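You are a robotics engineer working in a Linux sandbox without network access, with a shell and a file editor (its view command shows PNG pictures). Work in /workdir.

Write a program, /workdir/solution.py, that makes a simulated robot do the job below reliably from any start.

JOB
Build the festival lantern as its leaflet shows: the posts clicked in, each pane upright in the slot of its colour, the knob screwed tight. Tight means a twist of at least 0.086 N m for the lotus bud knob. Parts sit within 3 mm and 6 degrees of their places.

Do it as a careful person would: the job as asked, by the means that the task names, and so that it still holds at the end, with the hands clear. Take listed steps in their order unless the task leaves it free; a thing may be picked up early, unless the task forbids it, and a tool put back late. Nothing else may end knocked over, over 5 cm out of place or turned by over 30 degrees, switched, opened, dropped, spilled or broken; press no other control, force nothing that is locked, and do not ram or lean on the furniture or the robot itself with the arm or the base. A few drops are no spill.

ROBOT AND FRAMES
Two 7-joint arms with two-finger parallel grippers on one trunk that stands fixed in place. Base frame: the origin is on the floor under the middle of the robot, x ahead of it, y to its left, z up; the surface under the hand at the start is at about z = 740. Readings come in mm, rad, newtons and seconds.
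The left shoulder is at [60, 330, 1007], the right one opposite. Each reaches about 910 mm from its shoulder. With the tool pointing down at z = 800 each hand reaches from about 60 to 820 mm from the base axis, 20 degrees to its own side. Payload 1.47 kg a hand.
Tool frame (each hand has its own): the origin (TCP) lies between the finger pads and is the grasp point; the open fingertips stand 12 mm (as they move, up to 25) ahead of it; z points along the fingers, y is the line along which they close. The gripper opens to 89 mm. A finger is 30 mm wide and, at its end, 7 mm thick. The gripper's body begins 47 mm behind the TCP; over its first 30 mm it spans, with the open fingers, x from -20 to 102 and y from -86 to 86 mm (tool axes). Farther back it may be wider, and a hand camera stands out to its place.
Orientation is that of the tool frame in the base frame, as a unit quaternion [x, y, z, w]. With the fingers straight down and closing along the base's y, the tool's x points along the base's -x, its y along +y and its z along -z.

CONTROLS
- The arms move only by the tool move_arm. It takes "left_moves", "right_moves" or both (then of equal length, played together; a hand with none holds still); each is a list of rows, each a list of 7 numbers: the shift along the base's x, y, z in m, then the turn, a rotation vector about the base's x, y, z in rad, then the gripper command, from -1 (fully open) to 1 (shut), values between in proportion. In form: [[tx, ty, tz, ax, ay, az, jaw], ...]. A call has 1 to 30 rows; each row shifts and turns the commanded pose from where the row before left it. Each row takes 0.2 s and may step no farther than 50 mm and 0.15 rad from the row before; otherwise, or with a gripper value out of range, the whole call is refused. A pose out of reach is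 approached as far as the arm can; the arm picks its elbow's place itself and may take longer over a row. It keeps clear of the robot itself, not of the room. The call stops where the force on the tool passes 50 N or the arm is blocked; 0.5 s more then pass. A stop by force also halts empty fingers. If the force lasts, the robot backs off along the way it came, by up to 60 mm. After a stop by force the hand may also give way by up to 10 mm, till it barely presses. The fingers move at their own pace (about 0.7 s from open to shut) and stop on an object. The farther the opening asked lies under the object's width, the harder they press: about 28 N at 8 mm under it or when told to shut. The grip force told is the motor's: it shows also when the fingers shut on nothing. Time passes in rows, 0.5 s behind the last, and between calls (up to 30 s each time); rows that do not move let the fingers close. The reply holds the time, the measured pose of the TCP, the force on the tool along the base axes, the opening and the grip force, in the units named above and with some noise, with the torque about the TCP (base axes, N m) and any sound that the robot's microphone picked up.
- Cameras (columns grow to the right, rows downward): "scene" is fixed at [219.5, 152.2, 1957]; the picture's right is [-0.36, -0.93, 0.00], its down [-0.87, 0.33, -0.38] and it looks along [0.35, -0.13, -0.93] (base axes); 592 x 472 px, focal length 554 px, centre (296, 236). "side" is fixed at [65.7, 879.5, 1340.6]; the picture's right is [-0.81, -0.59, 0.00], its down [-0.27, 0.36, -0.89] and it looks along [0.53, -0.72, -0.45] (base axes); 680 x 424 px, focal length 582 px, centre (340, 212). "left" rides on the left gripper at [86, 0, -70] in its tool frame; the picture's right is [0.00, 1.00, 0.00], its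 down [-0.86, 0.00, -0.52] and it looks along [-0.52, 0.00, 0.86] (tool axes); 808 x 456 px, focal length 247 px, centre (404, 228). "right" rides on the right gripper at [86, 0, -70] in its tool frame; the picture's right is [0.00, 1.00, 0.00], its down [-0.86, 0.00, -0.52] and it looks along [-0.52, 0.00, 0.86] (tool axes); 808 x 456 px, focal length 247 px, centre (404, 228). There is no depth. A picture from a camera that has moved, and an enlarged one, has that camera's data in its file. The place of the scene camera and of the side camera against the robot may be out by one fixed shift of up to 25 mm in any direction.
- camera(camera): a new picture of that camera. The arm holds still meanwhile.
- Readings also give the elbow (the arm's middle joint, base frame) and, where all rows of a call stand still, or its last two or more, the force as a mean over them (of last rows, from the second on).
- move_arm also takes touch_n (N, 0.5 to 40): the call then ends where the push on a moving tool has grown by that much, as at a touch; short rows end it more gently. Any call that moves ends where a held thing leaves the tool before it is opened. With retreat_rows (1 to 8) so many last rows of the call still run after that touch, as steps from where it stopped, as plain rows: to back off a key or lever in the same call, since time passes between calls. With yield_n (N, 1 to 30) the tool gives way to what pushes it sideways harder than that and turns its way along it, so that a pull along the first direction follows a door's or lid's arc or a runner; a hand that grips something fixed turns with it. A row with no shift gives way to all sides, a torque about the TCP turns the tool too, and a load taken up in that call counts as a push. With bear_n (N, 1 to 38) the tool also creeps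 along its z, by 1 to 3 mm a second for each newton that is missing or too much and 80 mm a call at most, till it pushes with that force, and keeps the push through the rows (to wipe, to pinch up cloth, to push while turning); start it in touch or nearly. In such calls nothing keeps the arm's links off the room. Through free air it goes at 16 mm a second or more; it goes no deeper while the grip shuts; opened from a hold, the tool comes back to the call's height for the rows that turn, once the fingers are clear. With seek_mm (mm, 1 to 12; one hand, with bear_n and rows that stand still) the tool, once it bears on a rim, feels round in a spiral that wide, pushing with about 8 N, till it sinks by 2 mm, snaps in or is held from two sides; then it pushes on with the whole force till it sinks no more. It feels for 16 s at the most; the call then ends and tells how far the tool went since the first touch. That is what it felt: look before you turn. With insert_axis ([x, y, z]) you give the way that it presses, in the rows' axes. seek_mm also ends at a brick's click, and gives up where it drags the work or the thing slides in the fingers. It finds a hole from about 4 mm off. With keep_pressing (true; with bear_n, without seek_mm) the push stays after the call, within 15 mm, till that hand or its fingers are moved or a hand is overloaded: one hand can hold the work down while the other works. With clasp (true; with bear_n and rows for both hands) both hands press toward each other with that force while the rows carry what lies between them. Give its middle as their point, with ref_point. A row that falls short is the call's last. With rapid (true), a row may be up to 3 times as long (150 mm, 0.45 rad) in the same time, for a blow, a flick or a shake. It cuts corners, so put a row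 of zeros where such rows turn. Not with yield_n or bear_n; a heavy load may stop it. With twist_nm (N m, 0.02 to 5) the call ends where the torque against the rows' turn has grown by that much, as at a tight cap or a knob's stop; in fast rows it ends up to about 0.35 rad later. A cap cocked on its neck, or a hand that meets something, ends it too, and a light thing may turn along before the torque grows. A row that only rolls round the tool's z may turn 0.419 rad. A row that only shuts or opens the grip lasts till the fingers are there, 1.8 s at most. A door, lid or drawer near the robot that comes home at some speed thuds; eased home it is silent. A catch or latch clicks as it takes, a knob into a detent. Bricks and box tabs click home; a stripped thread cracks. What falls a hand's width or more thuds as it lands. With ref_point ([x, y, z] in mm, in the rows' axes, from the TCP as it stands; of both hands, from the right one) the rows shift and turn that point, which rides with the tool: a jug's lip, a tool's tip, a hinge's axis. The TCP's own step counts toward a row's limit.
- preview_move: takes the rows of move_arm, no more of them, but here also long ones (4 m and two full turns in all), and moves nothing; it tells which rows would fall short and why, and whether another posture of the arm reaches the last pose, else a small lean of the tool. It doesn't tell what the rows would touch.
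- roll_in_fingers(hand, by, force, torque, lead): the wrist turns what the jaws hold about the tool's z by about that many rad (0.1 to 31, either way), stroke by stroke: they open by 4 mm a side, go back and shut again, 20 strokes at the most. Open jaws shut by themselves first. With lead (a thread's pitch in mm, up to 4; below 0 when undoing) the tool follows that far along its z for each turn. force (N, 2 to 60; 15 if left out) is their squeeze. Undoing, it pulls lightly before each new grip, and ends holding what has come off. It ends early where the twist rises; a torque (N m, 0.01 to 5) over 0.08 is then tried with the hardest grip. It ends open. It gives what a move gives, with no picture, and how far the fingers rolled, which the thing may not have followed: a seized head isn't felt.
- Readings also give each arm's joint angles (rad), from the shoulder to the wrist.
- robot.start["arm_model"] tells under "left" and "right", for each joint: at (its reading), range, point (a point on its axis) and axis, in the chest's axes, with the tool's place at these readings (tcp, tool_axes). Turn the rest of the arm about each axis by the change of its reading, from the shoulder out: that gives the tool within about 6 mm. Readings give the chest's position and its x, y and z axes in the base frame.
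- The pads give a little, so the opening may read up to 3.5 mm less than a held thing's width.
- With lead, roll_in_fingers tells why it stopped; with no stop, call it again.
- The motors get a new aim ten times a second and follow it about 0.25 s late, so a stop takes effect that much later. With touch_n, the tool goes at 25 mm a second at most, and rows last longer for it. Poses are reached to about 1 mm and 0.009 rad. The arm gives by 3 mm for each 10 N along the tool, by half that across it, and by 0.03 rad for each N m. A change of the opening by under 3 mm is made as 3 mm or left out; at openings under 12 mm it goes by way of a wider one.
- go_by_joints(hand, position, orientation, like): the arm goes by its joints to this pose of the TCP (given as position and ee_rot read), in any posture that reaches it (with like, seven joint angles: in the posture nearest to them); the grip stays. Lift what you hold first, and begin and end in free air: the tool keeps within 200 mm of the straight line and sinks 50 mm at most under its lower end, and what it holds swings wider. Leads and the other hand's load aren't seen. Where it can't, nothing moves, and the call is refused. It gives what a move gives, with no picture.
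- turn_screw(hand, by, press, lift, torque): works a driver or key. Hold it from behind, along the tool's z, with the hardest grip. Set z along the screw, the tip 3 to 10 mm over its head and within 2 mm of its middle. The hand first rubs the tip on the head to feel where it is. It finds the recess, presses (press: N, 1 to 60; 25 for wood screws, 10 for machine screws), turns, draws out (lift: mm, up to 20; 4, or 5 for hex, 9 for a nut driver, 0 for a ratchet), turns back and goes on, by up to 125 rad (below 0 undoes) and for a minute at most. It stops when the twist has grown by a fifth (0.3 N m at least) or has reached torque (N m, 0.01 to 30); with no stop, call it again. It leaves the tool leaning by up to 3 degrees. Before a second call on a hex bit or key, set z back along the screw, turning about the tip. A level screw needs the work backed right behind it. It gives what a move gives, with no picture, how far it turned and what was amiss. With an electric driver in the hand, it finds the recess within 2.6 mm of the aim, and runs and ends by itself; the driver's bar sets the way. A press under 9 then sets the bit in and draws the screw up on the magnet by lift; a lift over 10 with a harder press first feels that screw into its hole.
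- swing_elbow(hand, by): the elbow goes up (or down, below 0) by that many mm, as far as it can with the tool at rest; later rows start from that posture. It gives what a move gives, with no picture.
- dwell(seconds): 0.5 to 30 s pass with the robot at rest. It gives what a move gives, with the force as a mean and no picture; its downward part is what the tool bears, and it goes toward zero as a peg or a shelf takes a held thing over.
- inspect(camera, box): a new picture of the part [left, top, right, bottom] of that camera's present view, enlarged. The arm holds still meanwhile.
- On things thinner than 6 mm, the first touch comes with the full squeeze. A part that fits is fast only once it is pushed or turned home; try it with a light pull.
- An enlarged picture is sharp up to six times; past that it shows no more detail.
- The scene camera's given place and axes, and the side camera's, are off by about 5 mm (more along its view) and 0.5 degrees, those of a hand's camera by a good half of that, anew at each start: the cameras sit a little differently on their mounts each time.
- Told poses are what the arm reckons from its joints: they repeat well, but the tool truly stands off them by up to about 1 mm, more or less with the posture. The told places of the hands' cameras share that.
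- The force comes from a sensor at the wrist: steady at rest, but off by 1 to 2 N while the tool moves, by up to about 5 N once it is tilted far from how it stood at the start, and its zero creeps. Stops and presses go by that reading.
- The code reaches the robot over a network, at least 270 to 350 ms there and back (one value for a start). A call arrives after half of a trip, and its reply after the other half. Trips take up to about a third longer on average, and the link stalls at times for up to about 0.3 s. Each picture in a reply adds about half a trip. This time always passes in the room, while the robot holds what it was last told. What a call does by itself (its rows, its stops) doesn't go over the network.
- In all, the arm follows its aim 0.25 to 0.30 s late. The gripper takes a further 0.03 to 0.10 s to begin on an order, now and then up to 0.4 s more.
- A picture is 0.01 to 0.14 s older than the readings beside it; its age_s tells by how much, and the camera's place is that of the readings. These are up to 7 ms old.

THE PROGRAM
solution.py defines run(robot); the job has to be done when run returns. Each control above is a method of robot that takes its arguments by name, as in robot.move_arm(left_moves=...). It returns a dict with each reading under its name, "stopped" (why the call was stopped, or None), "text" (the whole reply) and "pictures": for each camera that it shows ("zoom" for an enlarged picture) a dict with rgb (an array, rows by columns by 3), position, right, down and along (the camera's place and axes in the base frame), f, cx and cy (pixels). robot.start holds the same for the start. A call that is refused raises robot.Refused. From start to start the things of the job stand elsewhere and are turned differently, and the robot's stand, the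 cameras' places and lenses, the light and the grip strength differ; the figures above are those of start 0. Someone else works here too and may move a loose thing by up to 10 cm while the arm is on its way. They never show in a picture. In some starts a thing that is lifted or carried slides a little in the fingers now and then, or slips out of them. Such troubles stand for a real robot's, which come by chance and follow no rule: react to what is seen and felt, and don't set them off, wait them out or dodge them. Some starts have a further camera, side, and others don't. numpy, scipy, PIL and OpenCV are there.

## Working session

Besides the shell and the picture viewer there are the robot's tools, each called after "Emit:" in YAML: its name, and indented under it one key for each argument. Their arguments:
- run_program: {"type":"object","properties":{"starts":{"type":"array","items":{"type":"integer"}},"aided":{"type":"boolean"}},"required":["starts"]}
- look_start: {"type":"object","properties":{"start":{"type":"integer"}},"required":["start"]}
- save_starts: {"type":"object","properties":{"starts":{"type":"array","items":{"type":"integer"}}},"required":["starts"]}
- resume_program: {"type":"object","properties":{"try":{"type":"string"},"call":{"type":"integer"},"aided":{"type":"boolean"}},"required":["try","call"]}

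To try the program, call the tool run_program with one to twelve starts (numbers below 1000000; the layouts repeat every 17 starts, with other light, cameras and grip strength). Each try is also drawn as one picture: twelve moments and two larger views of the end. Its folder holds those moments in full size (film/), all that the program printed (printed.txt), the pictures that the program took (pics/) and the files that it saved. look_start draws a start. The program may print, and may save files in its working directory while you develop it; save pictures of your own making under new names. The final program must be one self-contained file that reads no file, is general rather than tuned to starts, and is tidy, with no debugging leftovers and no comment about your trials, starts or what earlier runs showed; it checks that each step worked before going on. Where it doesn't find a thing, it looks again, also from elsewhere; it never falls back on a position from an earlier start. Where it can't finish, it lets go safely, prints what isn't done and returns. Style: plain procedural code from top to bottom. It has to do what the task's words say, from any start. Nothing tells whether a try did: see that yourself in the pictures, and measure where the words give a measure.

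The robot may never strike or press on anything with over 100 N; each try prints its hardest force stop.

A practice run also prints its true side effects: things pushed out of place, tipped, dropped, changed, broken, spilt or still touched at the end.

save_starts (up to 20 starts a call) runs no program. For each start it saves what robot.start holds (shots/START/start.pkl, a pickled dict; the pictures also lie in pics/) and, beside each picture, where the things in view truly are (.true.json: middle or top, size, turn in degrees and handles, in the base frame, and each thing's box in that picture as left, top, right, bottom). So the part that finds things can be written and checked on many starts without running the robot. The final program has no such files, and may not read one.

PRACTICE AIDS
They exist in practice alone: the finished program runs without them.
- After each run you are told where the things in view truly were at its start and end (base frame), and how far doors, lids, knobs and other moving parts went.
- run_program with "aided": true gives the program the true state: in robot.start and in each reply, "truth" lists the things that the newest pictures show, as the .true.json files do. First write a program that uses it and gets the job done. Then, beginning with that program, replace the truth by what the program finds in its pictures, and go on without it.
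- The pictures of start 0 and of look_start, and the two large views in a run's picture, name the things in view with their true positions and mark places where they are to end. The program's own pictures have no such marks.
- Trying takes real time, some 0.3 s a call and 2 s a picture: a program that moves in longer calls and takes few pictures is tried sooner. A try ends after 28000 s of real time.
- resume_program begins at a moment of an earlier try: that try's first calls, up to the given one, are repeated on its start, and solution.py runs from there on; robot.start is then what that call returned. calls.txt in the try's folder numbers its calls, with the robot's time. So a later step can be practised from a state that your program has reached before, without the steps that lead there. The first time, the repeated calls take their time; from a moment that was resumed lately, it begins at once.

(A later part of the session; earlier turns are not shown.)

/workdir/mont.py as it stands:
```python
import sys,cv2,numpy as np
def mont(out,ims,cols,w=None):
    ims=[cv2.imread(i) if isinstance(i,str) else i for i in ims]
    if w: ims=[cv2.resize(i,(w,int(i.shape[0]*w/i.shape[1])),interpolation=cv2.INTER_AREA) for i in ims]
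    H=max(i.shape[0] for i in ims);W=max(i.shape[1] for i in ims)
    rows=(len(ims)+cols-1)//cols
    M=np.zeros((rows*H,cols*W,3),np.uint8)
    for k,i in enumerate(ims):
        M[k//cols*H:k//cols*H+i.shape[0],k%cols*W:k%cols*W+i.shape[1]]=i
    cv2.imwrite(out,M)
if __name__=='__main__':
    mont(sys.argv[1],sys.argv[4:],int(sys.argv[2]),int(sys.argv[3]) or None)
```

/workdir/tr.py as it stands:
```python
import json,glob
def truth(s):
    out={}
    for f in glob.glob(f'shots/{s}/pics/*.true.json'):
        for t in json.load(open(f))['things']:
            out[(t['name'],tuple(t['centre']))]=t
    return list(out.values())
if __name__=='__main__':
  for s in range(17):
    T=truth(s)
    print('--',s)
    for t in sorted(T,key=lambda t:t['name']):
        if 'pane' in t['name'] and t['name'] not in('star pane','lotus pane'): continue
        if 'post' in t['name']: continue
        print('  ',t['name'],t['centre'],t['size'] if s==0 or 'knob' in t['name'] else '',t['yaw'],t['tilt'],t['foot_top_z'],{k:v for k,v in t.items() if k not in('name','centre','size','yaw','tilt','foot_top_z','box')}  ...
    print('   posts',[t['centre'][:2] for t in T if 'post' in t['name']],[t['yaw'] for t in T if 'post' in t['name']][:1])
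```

View /workdir/v/a.png

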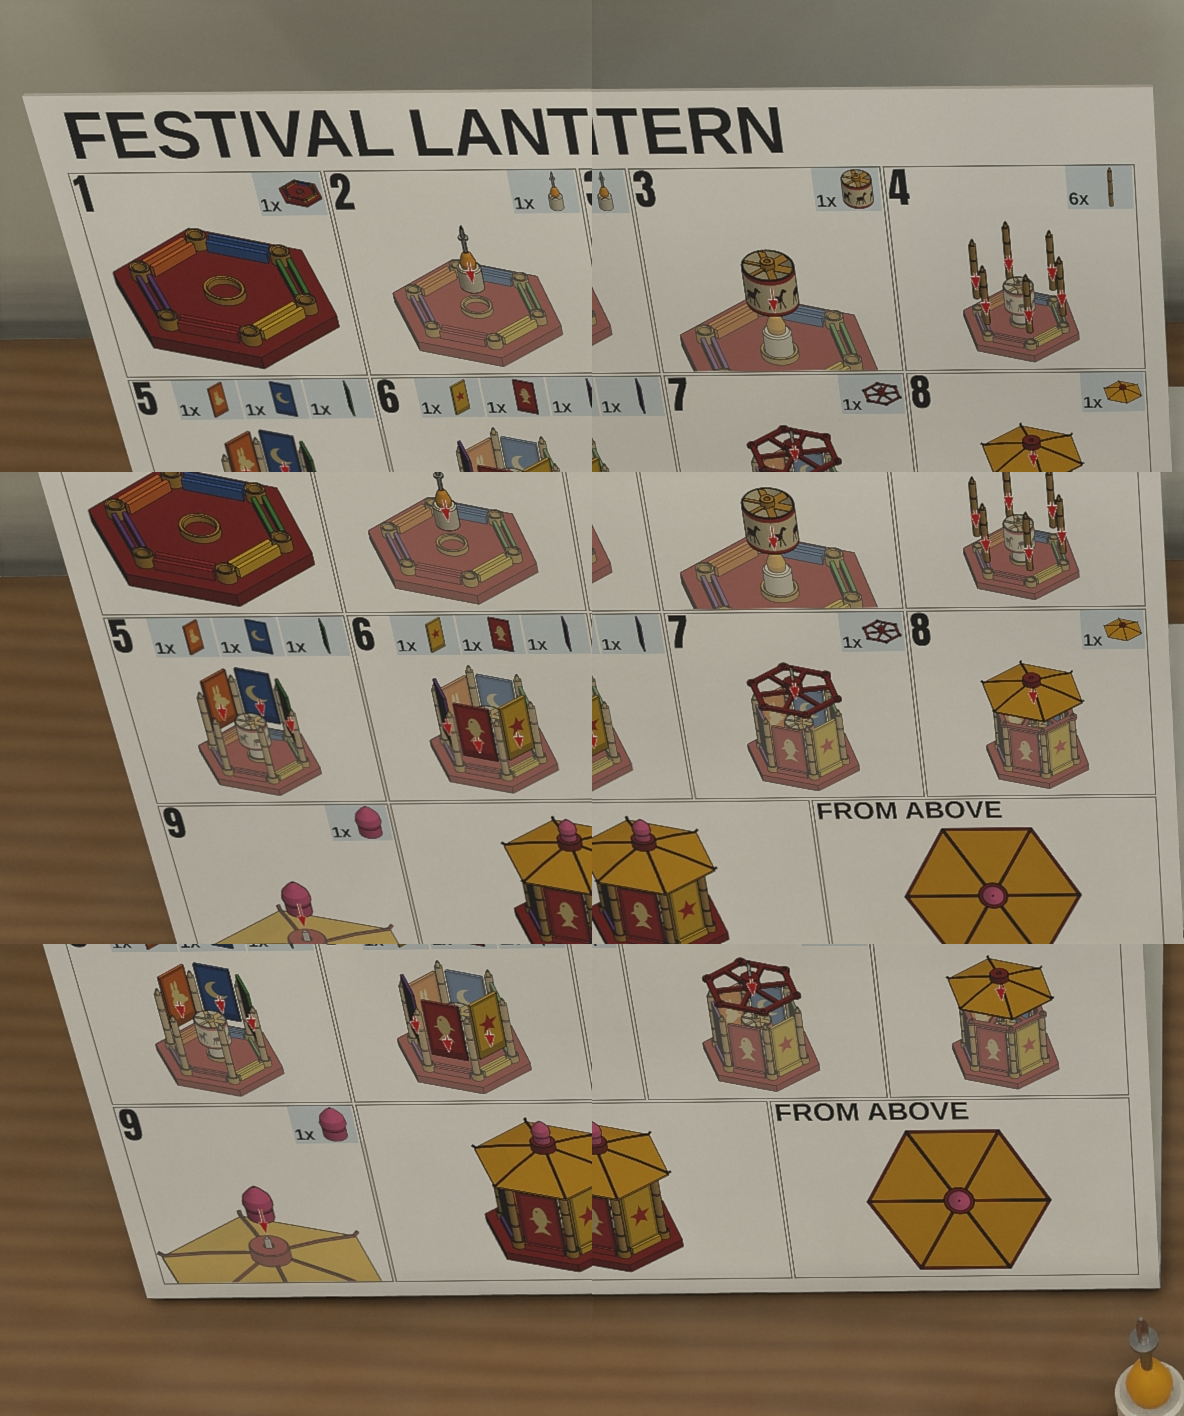

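View /workdir/v/b.png

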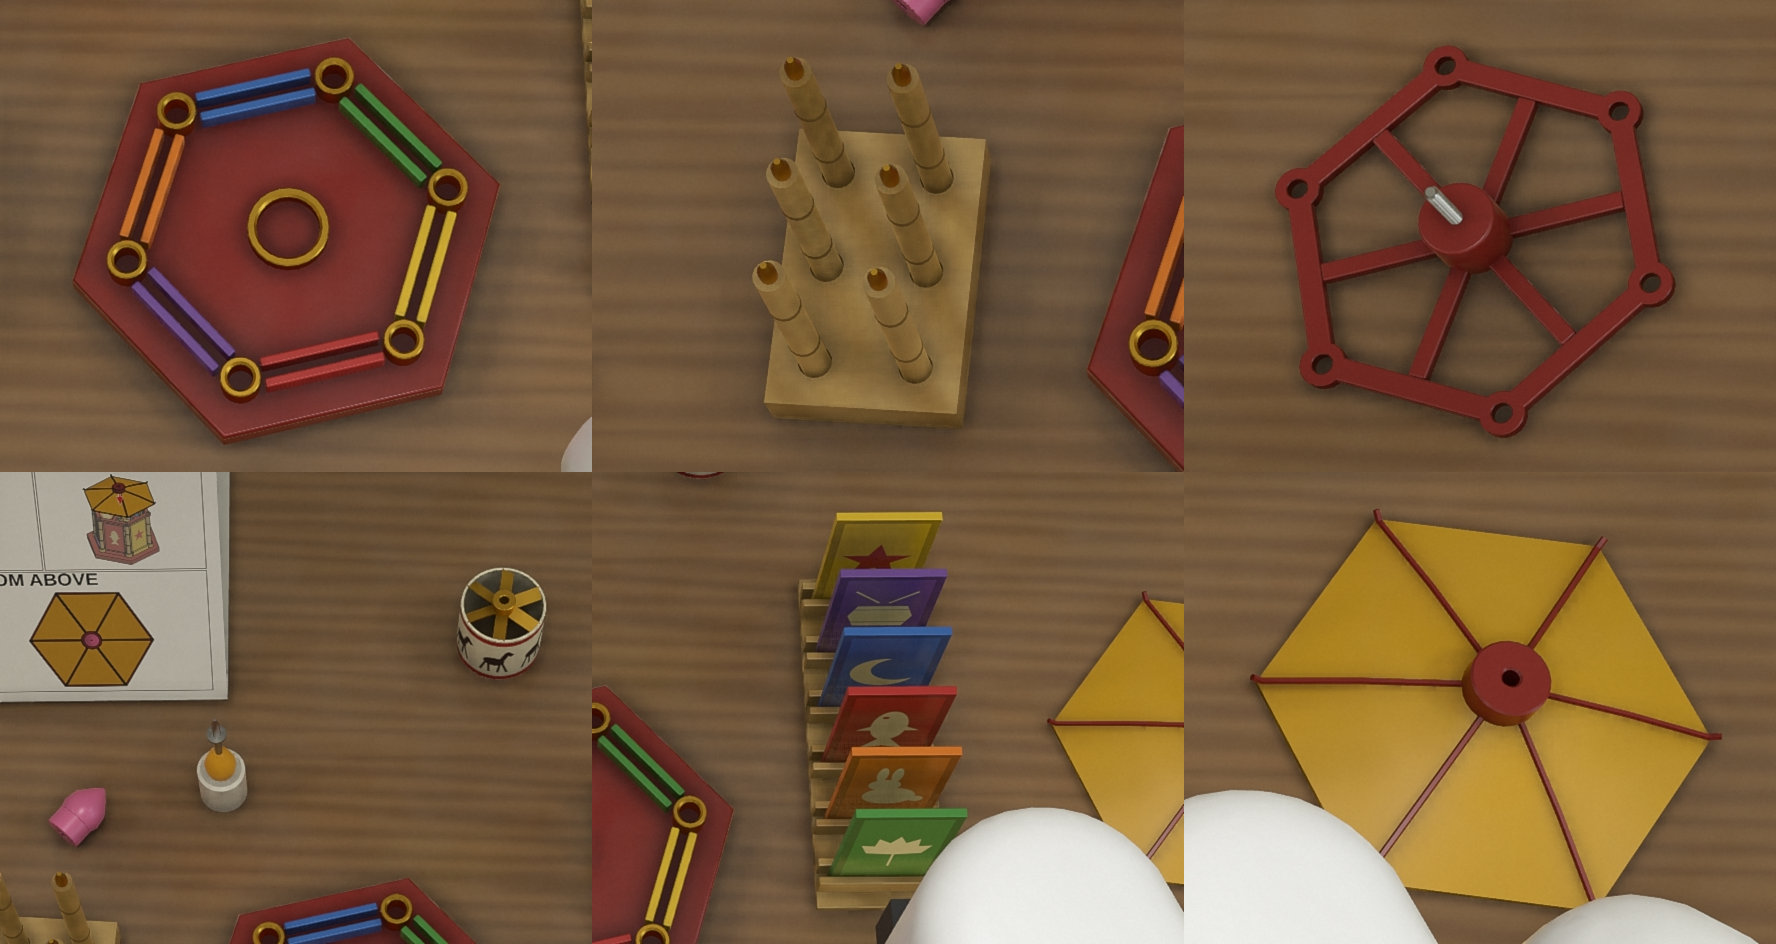

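```bash
cd /workdir; mkdir -p dev
cat > dev/lib0.py <<'E'
import math, pickle
import numpy as np
from scipy.spatial.transform import Rotation as Rot
S = {"jaw": {"left": -1.0, "right": -1.0}}
SHOULDER = {"left": np.array([60., 330, 1007]), "right": np.array([60., -330, 1007])}
LOG = []
def wrap(a): return (a + math.pi) % (2 * math.pi) - math.pi
def rz(a): return Rot.from_rotvec([0, 0, a]).as_matrix()
def axes(yaw, tilt):
    c, s = math.cos(tilt), math.sin(tilt)
    return rz(yaw) @ np.array([[c, 0, s], [0, -1, 0], [s, 0, -c]])
def A(y, t): return axes(math.radians(y), math.radians(t))
def note(r):
    for k, v in r.items():
        if k != "pictures": S[k] = v
    return r
def pose(h): return np.array(S[h + "_position"], float), Rot.from_quat(S[h + "_ee_rot"]).as_matrix()
def jaw(w): return float(np.clip(1 - 2 * w / 89., -1, 1))
def yaw_of(h, p, R):
    d = p - 200 * R[:, 2] - SHOULDER[h]
    a = math.atan2(d[1], d[0])
    return a + wrap(math.atan2(R[0, 1], -R[1, 1]) - a)
def rows_to(h, p0, R0, p1, R1, step=45., turn=0.14):
    y0, y1 = yaw_of(h, p0, R0), yaw_of(h, p1, R1)
    L0, L1 = rz(-y0) @ R0, rz(-y1) @ R1
    v = Rot.from_matrix(L1 @ L0.T).as_rotvec()
    n = max(1, int(math.ceil(max(np.linalg.norm(p1 - p0) / step, math.hypot(y1 - y0, np.linalg.norm(v)) / turn))))
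    out, Rp = [], R0
    for i in range(1, n + 1):
        R = rz(y0 + (y1 - y0) * i / n) @ Rot.from_rotvec(v * i / n).as_matrix() @ L0
        out.append(list((p1 - p0) / n / 1000) + list(Rot.from_matrix(R @ Rp.T).as_rotvec()) + [S["jaw"][h]])
        Rp = R
    return out
def play(h, rows, **kw):
    for i in range(0, len(rows), 30):
        r = note(S["robot"].move_arm(**{h + "_moves": [[float(x) for x in q] for q in rows[i:i + 30]]}, **kw))
        if r["stopped"]: break
    return r
def go(h, p, R=None, w=None, step=45., **kw):
    p0, R0 = pose(h)
    if w is not None: S["jaw"][h] = jaw(w)
    p = np.array(p, float); R = R0 if R is None else R
    r = play(h, rows_to(h, p0, R0, p, R, step), **kw)
    p1, R1 = pose(h)
    print("go", h, p.round(1), "err", (p1 - p).round(1), np.degrees(Rot.from_matrix(R1 @ R.T).as_rotvec()).round(2), "F", S[h + "_contact_force"], "w", S[h + "_width"], "t", S["time"], r["stopped"] or "", extra(r))
    return r
def extra(r):
    return [l for l in r["text"].split("\n") if not l.startswith(("time", "left_", "right_", "chest"))] or ""
def still(h, n=1, **kw):
    r = play(h, [[0] * 6 + [S["jaw"][h]]] * n, **kw)
    print("still", h, pose(h)[0], "F", S[h + "_contact_force"], "T", S[h + "_torque"], "w", S[h + "_width"], S[h + "_grasp_force"], "t", S["time"], r["stopped"] or "", extra(r))
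    return r
def grip(h, w, **kw):
    S["jaw"][h] = jaw(w)
    return still(h, **kw)
def cam_of(h):
    p, R = pose(h)
    m = S["mount"][h]
    return dict(position=p + R @ m[0], right=R @ m[1][:, 0], down=R @ m[1][:, 1], along=R @ m[1][:, 2], f=247.2, cx=404, cy=228)
def shot(cam, tag, at=None, rad=None):
    if at is None:
        r = S["robot"].camera(camera=cam); pic = r["pictures"][cam]
    else:
        c = cam_of(cam) if cam in SHOULDER else S["robot"].start["pictures"][cam]
        d = np.array(at, float) - c["position"]; z = d @ c["along"]
        u, v, k = c["cx"] + c["f"] * (d @ c["right"]) / z, c["cy"] + c["f"] * (d @ c["down"]) / z, c["f"] * rad / z
        r = S["robot"].inspect(camera=cam, box=[int(max(0, u - k)), int(max(0, v - k)), int(min(2 * c["cx"], u + k)), int(min(2 * c["cy"], v + k))]); pic = r["pictures"]["zoom"]
    pic = dict(pic); pic.update(cam=cam, tag=tag, poses={h: pose(h) for h in SHOULDER}, truth=r.get("truth"))
    LOG.append(pic)
    return pic
def truth(name, k=0):
    r = S["robot"].camera(camera="scene")
    T = r["truth"]
    T = T["things"] if isinstance(T, dict) else T
    return [t for t in T if t["name"] == name][k]
def run(robot):
    S["robot"] = robot; note(robot.start)
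    c, s = 0.8560, 0.5170
    S["mount"] = {h: (np.array([86., 0, -70]), np.array([[0, 1, 0], [-c, 0, -s], [-s, 0, c]]).T) for h in SHOULDER}
    for h in SHOULDER:
        if h + "_width" in S: S["jaw"][h] = jaw(S[h + "_width"]) if S[h + "_grasp_force"] < 5 else 1.0
    try: main(robot)
    finally: pickle.dump(LOG, open("log.pkl", "wb"))
E
cat > dev/e1.py <<'E'
def main(robot):
    B = np.array([612., -111, 765])
    r = go("left", [450, 500, 1050], A(0, 0))
    print(r["text"], list(r), list(r["pictures"]))
    go("right", [400, -400, 1050], A(0, 0))
    shot("scene", "all"); shot("scene", "base", B, 115); shot("side", "base", B, 100)
    for h, views in (("right", [(20, 30, 200), (100, 15, 180), (-70, 15, 180), (20, 65, 170), (20, 30, 110)]), ("left", [(-40, 40, 200), (30, 40, 180), (-110, 40, 200), (-40, 65, 200), (-80, 70, 190)])):
        for y, t, dz in views:
            R = A(y, t); al = R @ np.array([-.517, 0, .856])
            c = B - al * (dz + 100) / -al[2]
            go(h, c - R @ np.array([86., 0, -70]), R)
            shot(h, "full"); shot(h, "base", B, 115)
        if h == "right":
            go(h, [420, -150, 950], A(10, 70)); go(h, [420, -150, 830], A(10, 80))
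            shot(h, "full"); shot(h, "base", B, 90); shot(h, "lamp", [783, -28, 790], 60); shot(h, "drum", [887, -209, 768], 60); shot(h, "knob", [765, 65, 755], 50); shot(h, "posts", [610, 70, 813], 90); shot(h, "rack", [620, -298, 805], 90)
            go(h, [420, -150, 1000], A(10, 70))
            go(h, [400, -400, 1050], A(0, 0))
    go("left", [450, 330, 1050], A(0, 30)); go("left", [450, 330, 800], A(-15, 80)); shot("left", "full"); shot("left", "frame", [616, 284, 765], 70); shot("left", "frame", [616, 284, 775], 40); shot("left", "posts", [610, 90, 813], 90)
    go("right", [500, -480, 800], A(-12, 80)); shot("right", "full"); shot("right", "roof", [674, -514, 762], 70); shot("right", "rack", [680, -298, 805], 90)
    for n, p, r in (("lamp", [783, -28, 790], 60), ("drum", [887, -209, 768], 60), ("frame", [616, 284, 765], 70), ("posts", [631, 78, 813], 90), ("lhand", [380, 340, 830], 150)):
        shot("side", n, p, r)
    shot("scene", "lhand", [380, 340, 830], 150)
E
cat dev/lib0.py dev/e1.py > solution.py
```

```text
(no output)
```

Emit:
run_program:
  starts: [1]
  aided: true

```text
start 1: the program ran to its end; ended at 85 s after 62 calls; force stops 0; side effects: none; picture: runs/003_start1/film.png
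truly, at the start (base frame, mm): lantern base middle [612.0, -111.0, 756.0], turned -78.0 degrees; lantern lamp middle [783.0, -28.0, 790.0], turned 53.0 degrees; shadow drum middle [887.0, -209.0, 768.0], turned 171.0 degrees; carp pane middle [664.0, -299.0, 805.0], turned -91.0 degrees; star pane middle [769.0, -300.0, 805.0], turned -91.0 degrees; lotus pane middle [594.0, -298.0, 805.0], turned -91.0 degrees; moon pane middle [699.0, -300.0, 805.0], turned -91.0 degrees; hare pane middle [629.0, -299.0, 805.0], turned -91.0 degrees; drum pane middle [734.0, -300.0, 805.0], turned -91.0 degrees; top frame middle [616.0, 284.0, 772.0], turned -106.0 degrees; lantern roof middle [674.0, -514.0, 762.0], turned 21.0 degrees; lantern post middle [593.0, 101.0, 813.0], turned -95.0 degrees; lantern post middle [633.0, 98.0, 813.0], turned -95.0 degrees; lantern post middle [673.0, 95.0, 813.0], turned -95.0 degrees; lantern post middle [590.0, 62.0, 813.0], turned -95.0 degrees; lantern post middle [629.0, 58.0, 813.0], turned -95.0 degrees
truly, at the end (base frame, mm): lantern base middle [612.0, -111.0, 756.0], turned -78.0 degrees; lantern lamp middle [783.0, -28.0, 790.0], turned 53.0 degrees; shadow drum middle [887.0, -209.0, 768.0], turned 171.0 degrees; carp pane middle [664.0, -299.0, 805.0], turned -91.0 degrees; star pane middle [769.0, -300.0, 805.0], turned -91.0 degrees; lotus pane middle [594.0, -298.0, 805.0], turned -91.0 degrees; moon pane middle [699.0, -300.0, 805.0], turned -91.0 degrees; hare pane middle [629.0, -299.0, 805.0], turned -91.0 degrees; drum pane middle [734.0, -300.0, 805.0], turned -91.0 degrees; top frame middle [616.0, 284.0, 772.0], turned -106.0 degrees; lantern roof middle [674.0, -514.0, 762.0], turned 21.0 degrees; lantern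 post middle [593.0, 101.0, 813.0], turned -95.0 degrees; lantern post middle [633.0, 98.0, 813.0], turned -95.0 degrees; lantern post middle [673.0, 95.0, 813.0], turned -95.0 degrees; lantern post middle [590.0, 62.0, 813.0], turned -95.0 degrees; lantern post middle [629.0, 58.0, 813.0], turned -95.0 degrees
  1.9 120.1] [-2.15  9.92 -0.41] F [0.3, -0.1, 0.6] w 88.8 t 38.6  ['right hand out of reach, approached as far as the arm can: row 1 (row 1: joint 1, 7 at its end (1 is at the shoulder); short by 40.0 mm and 0.07 rad)', "right joints allow a turn about the tool's z of: [0.0, -6.283]"]
go right [ 420. -150. 1000.] err [0.2 0.7 0.7] [-0.07  0.03 -0.1 ] F [-0.4, 0.1, 0.4] w 88.8 t 43.5  ["right joints allow a turn about the tool's z of: [0.0, -6.283]"]
go right [ 400. -400. 1050.] err [ 0.4 -0.5 -1. ] [ 0.   -0.23  0.11] F [-0.1, 0.3, 0.1] w 88.8 t 46.5  ["right joints allow a turn about the tool's z of: [0.873, -5.76]"]
go left [560.1 -67.5 956.1] err [-0.2  0.8  0.3] [ 0.22  0.23 -0.02] F [1.0, 0.8, 0.5] w 88.8 t 50.2  ["left joints allow a turn about the tool's z of: [3.84, -3.84]"]
go left [ 556.1 -143.3  936.1] err [ 0.8 -0.3 -0.1] [ 0.18 -0.16  0.14] F [0.3, 0.0, 0.3] w 88.8 t 53.8  ["left joints allow a turn about the tool's z of: [4.887, -1.92]"]
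go left [635.2 -47.4 956.1] err [-1.5 -0.1 -0.9] [-0.29  0.07  0.07] F [0.4, 0.3, 0.1] w 88.8 t 59.1  ["left joints allow a turn about the tool's z of: [1.92, -4.712]"]
go left [478.5   1.  957.5] err [-0.5  0.3 -0.7] [ 0.38  0.36 -0.22] F [0.9, 0.4, 0.0] w 88.8 t 63.1  ["left joints allow a turn about the tool's z of: [2.967, -5.236]"]
go left [577.7  83.4 950.2] err [1.  0.4 0.5] [-0.19  0.12  0.1 ] F [1.1, 0.5, -0.6] w 88.8 t 66.3  ["left joints allow a turn about the tool's z of: [2.443, -5.236]"]
go left [ 450.  330. 1050.] err [-1.1 -0.5  0.4] [ 0.03 -0.13 -0.11] F [0.5, -0.2, -0.1] w 88.8 t 70.7  ["left joints allow a turn about the tool's z of: [3.84, -1.396]"]
go left [450. 330. 800.] err [ 1.3 -1.  20.8] [0.94 3.79 1.42] F [0.5, 0.7, 0.3] w 88.8 t 73.9  ["left hand out of reach, approached as far as the arm can: row 7 (row 7: the arm would meet the robot's body; short by 21.0 mm and 0.07 rad)", "left joints allow a turn about the tool's z of: [3.665, 0.0]"]
go right [ 500. -480.  800.] err [-3.9  2.9 22.7] [0.24 3.2  0.68] F [-0.3, -0.6, -0.1] w 88.8 t 80.3 stopped in row 11 (right hand): the arm was blocked (forearm on something outside); the commanded pose is now the measured one ["right joints allow a turn about the tool's z of: [4.887, -2.793]", 'the right forearm leant on something, up to 60 N', 'hardest press of base, trunk or arm so far: 48 N', 'stops so far: 1', 'stopped in row 11 (right hand): the arm was blocked (forearm on something outside); the commanded pose is now the measured one']
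```

```bash
cd /workdir; d=$(ls -d runs/* | tail -1); ls $d; head -c 3500 $d/printed.txt
```

```text
calls.txt
film
film.png
log.pkl
pics
printed.txt
solution.py
go left [ 450.  500. 1050.] err [-1.   0.2 -0.6] [-0.23 -0.11 -0.11] F [-0.1, -0.5, -0.1] w 88.8 t 5.4  ["left joints allow a turn about the tool's z of: [2.793, -3.491]"]
time: 5.4
left_position: [449.0, 500.2, 1049.4]
left_ee_rot: [1.0, -0.001, 0.001, 0.002]
left_contact_force: [-0.1, -0.5, -0.1]
left_torque: [0.08, 0.0, 0.0]
left_width: 88.8
left_grasp_force: 0.0
left_joint angles: [-0.061, -0.197, -0.319, 2.004, -0.059, 1.326, -0.361]
left_elbow: [50.0, 346.1, 1304.0]
right_position: [396.0, -239.5, 1073.0]
right_ee_rot: [0.0, 1.0, 0.0, 0.0]
right_contact_force: [0.1, 0.2, 0.5]
right_torque: [-0.03, 0.02, 0.0]
right_width: 88.8
right_grasp_force: 0.0
right_joint angles: [1.33, -0.689, -0.749, 2.138, -0.449, 1.548, -2.424]
right_elbow: [57.1, -491.0, 1258.0]
left joints allow a turn about the tool's z of: [2.793, -3.491]
chest position: [0.1, 0.1, 1007.0]
chest axes: [[1.0, 0.0, 0.0], [0.0, 1.0, 0.0], [0.0, 0.0, 1.0]] ['stopped', 'text', 'time', 'left_position', 'left_ee_rot', 'left_contact_force', 'left_torque', 'left_width', 'left_grasp_force', 'left_joint angles', 'left_elbow', 'right_position', 'right_ee_rot', 'right_contact_force', 'right_torque', 'right_width', 'right_grasp_force', 'right_joint angles', 'right_elbow', "left joints allow a turn about the tool's z of", 'chest position', 'chest axes', 'truth', 'pictures'] []
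go right [ 400. -400. 1050.] err [ 0.4 -0.6  0.3] [ 0.11  0.   -0.11] F [0.3, 0.1, 0.0] w 88.8 t 10.9  ["right joints allow a turn about the tool's z of: [3.316, -4.189]"]
go right [ 580.5 -122.5  961.4] err [-0.2  0.4  0.2] [-0.35  0.06 -0.07] F [-0.5, 0.4, 0.3] w 88.8 t 14.9  ["right joints allow a turn about the tool's z of: [2.967, -3.142]"]
go right [609.2 -95.2 955.1] err [-0.7 -1.1 -0.2] [0.31 0.32 0.19] F [-0.2, -0.1, 0.2] w 88.8 t 18.9  ["right joints allow a turn about the tool's z of: [4.887, -1.571]"]
go right [ 617.5 -126.1  955.1] err [ 0.6 -1.  -0.4] [ 0.27 -0.12 -0.69] F [0.0, 0.4, 0.2] w 88.8 t 25.1  ["right joints allow a turn about the tool's z of: [1.92, -4.887]"]
go right [ 467.2 -163.7  927.5] err [-1.   0.8 -0.6] [-0.22  0.    0.06] F [-0.1, -0.3, 0.5] w 88.8 t 29.5  ["right joints allow a turn about the tool's z of: [2.094, -6.109]"]
go right [ 578.8 -123.1  871.4] err [ 0.5 -0.6  0.3] [-0.22 -0.06 -0.02] F [-0.3, 0.1, 0.3] w 88.8 t 33.4  ["right joints allow a turn about the tool's z of: [2.618, -4.014]"]
go right [ 420. -150.  950.] err [ 0.5  1.4 -0.6] [-0.38  0.07 -0.46] F [0.6, -0.1, 0.1] w 88.8 t 36.7  ["right joints allow a turn about the tool's z of: [0.0, -6.283]"]
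go right [ 420. -150.  830.] err [  1.4   1.9 120.1] [-2.15  9.92 -0.41] F [0.3, -0.1, 0.6] w 88.8 t 38.6  ['right hand out of reach, approached as far as the arm can: row 1 (row 1: joint 1, 7 at its end (1 is at the shoulder); short by 40.0 mm and 0.07 rad)', "right joints allow a turn about the tool's z of: [0.0, -6.283]"]
go right [ 420. -150. 1000.] err [0.2 0.7 0.7] [-0.07  0.03 -0.1 ] F [-0.4, 0.1, 0.4] w 88.8 t 43.5  ["right joints allow a turn about the tool's z of: [0.0, -6.283]"]
go right [ 400. -400. 1050.] err [ 0.4 -0.5 -1. ] [ 0.   -0.23  0.11] F [-0.1, 0.3, 0.1] w 88.8 t 46.5  ["right joints allow a turn about the tool's z of: [0.873, -5.76]"]
go left [560.1 -67.5 956.1] err [-0.2  0.8  0.3] [ 0.22  0.23 -0.02] F [1.0, 0.8, 0.5] w 88.8 t 50.2  ["left joints allow a turn about the tool's z of: [3.84, -3.84]"]
go left [ 556.1 -143.3  936.1] err [ 0.8 -0.3 -0.1] [ 0.18 -0.16  0.14] F [0.3, 0.0, 0.3] w 88.
```

```bash
cd /workdir
cat > show.py <<'E'
import sys,pickle,cv2,numpy as np,glob
from mont import mont
def load(run): return pickle.load(open(glob.glob(f'runs/{run}*')[0]+'/log.pkl','rb'))
if __name__=='__main__':
    L=load(sys.argv[1])
    if len(sys.argv)==2:
        print([(i,p['cam'],p['tag']) for i,p in enumerate(L)])
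    else:
        ims=[]
        for i in eval(sys.argv[4]):
            im=np.array(L[i]['rgb'])[:,:,::-1].copy(); cv2.putText(im,f"{i} {L[i]['cam']} {L[i]['tag']}",(5,20),0,.7,(0,255,255),2); ims.append(im)
        mont('v/a.png',ims,int(sys.argv[2]),int(sys.argv[3]) or None)
E
python3 show.py 003; python3 show.py 003 2 0 "[9,10,15,16,17,18,31,32]"; cp v/a.png v/b.png;  python3 show.py 003 2 0 "[19,33,35,36,37,38,39,41]"
```

```text
[(0, 'scene', 'all'), (1, 'scene', 'base'), (2, 'side', 'base'), (3, 'right', 'full'), (4, 'right', 'base'), (5, 'right', 'full'), (6, 'right', 'base'), (7, 'right', 'full'), (8, 'right', 'base'), (9, 'right', 'full'), (10, 'right', 'base'), (11, 'right', 'full'), (12, 'right', 'base'), (13, 'right', 'full'), (14, 'right', 'base'), (15, 'right', 'lamp'), (16, 'right', 'drum'), (17, 'right', 'knob'), (18, 'right', 'posts'), (19, 'right', 'rack'), (20, 'left', 'full'), (21, 'left', 'base'), (22, 'left', 'full'), (23, 'left', 'base'), (24, 'left', 'full'), (25, 'left', 'base'), (26, 'left', 'full'), (27, 'left', 'base'), (28, 'left', 'full'), (29, 'left', 'base'), (30, 'left', 'full'), (31, 'left', 'frame'), (32, 'left', 'frame'), (33, 'left', 'posts'), (34, 'right', 'full'), (35, 'right', 'roof'), (36, 'right', 'rack'), (37, 'side', 'lamp'), (38, 'side', 'drum'), (39, 'side', 'frame'), (40, 'side', 'posts'), (41, 'side', 'lhand'), (42, 'scene', 'lhand')]
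```

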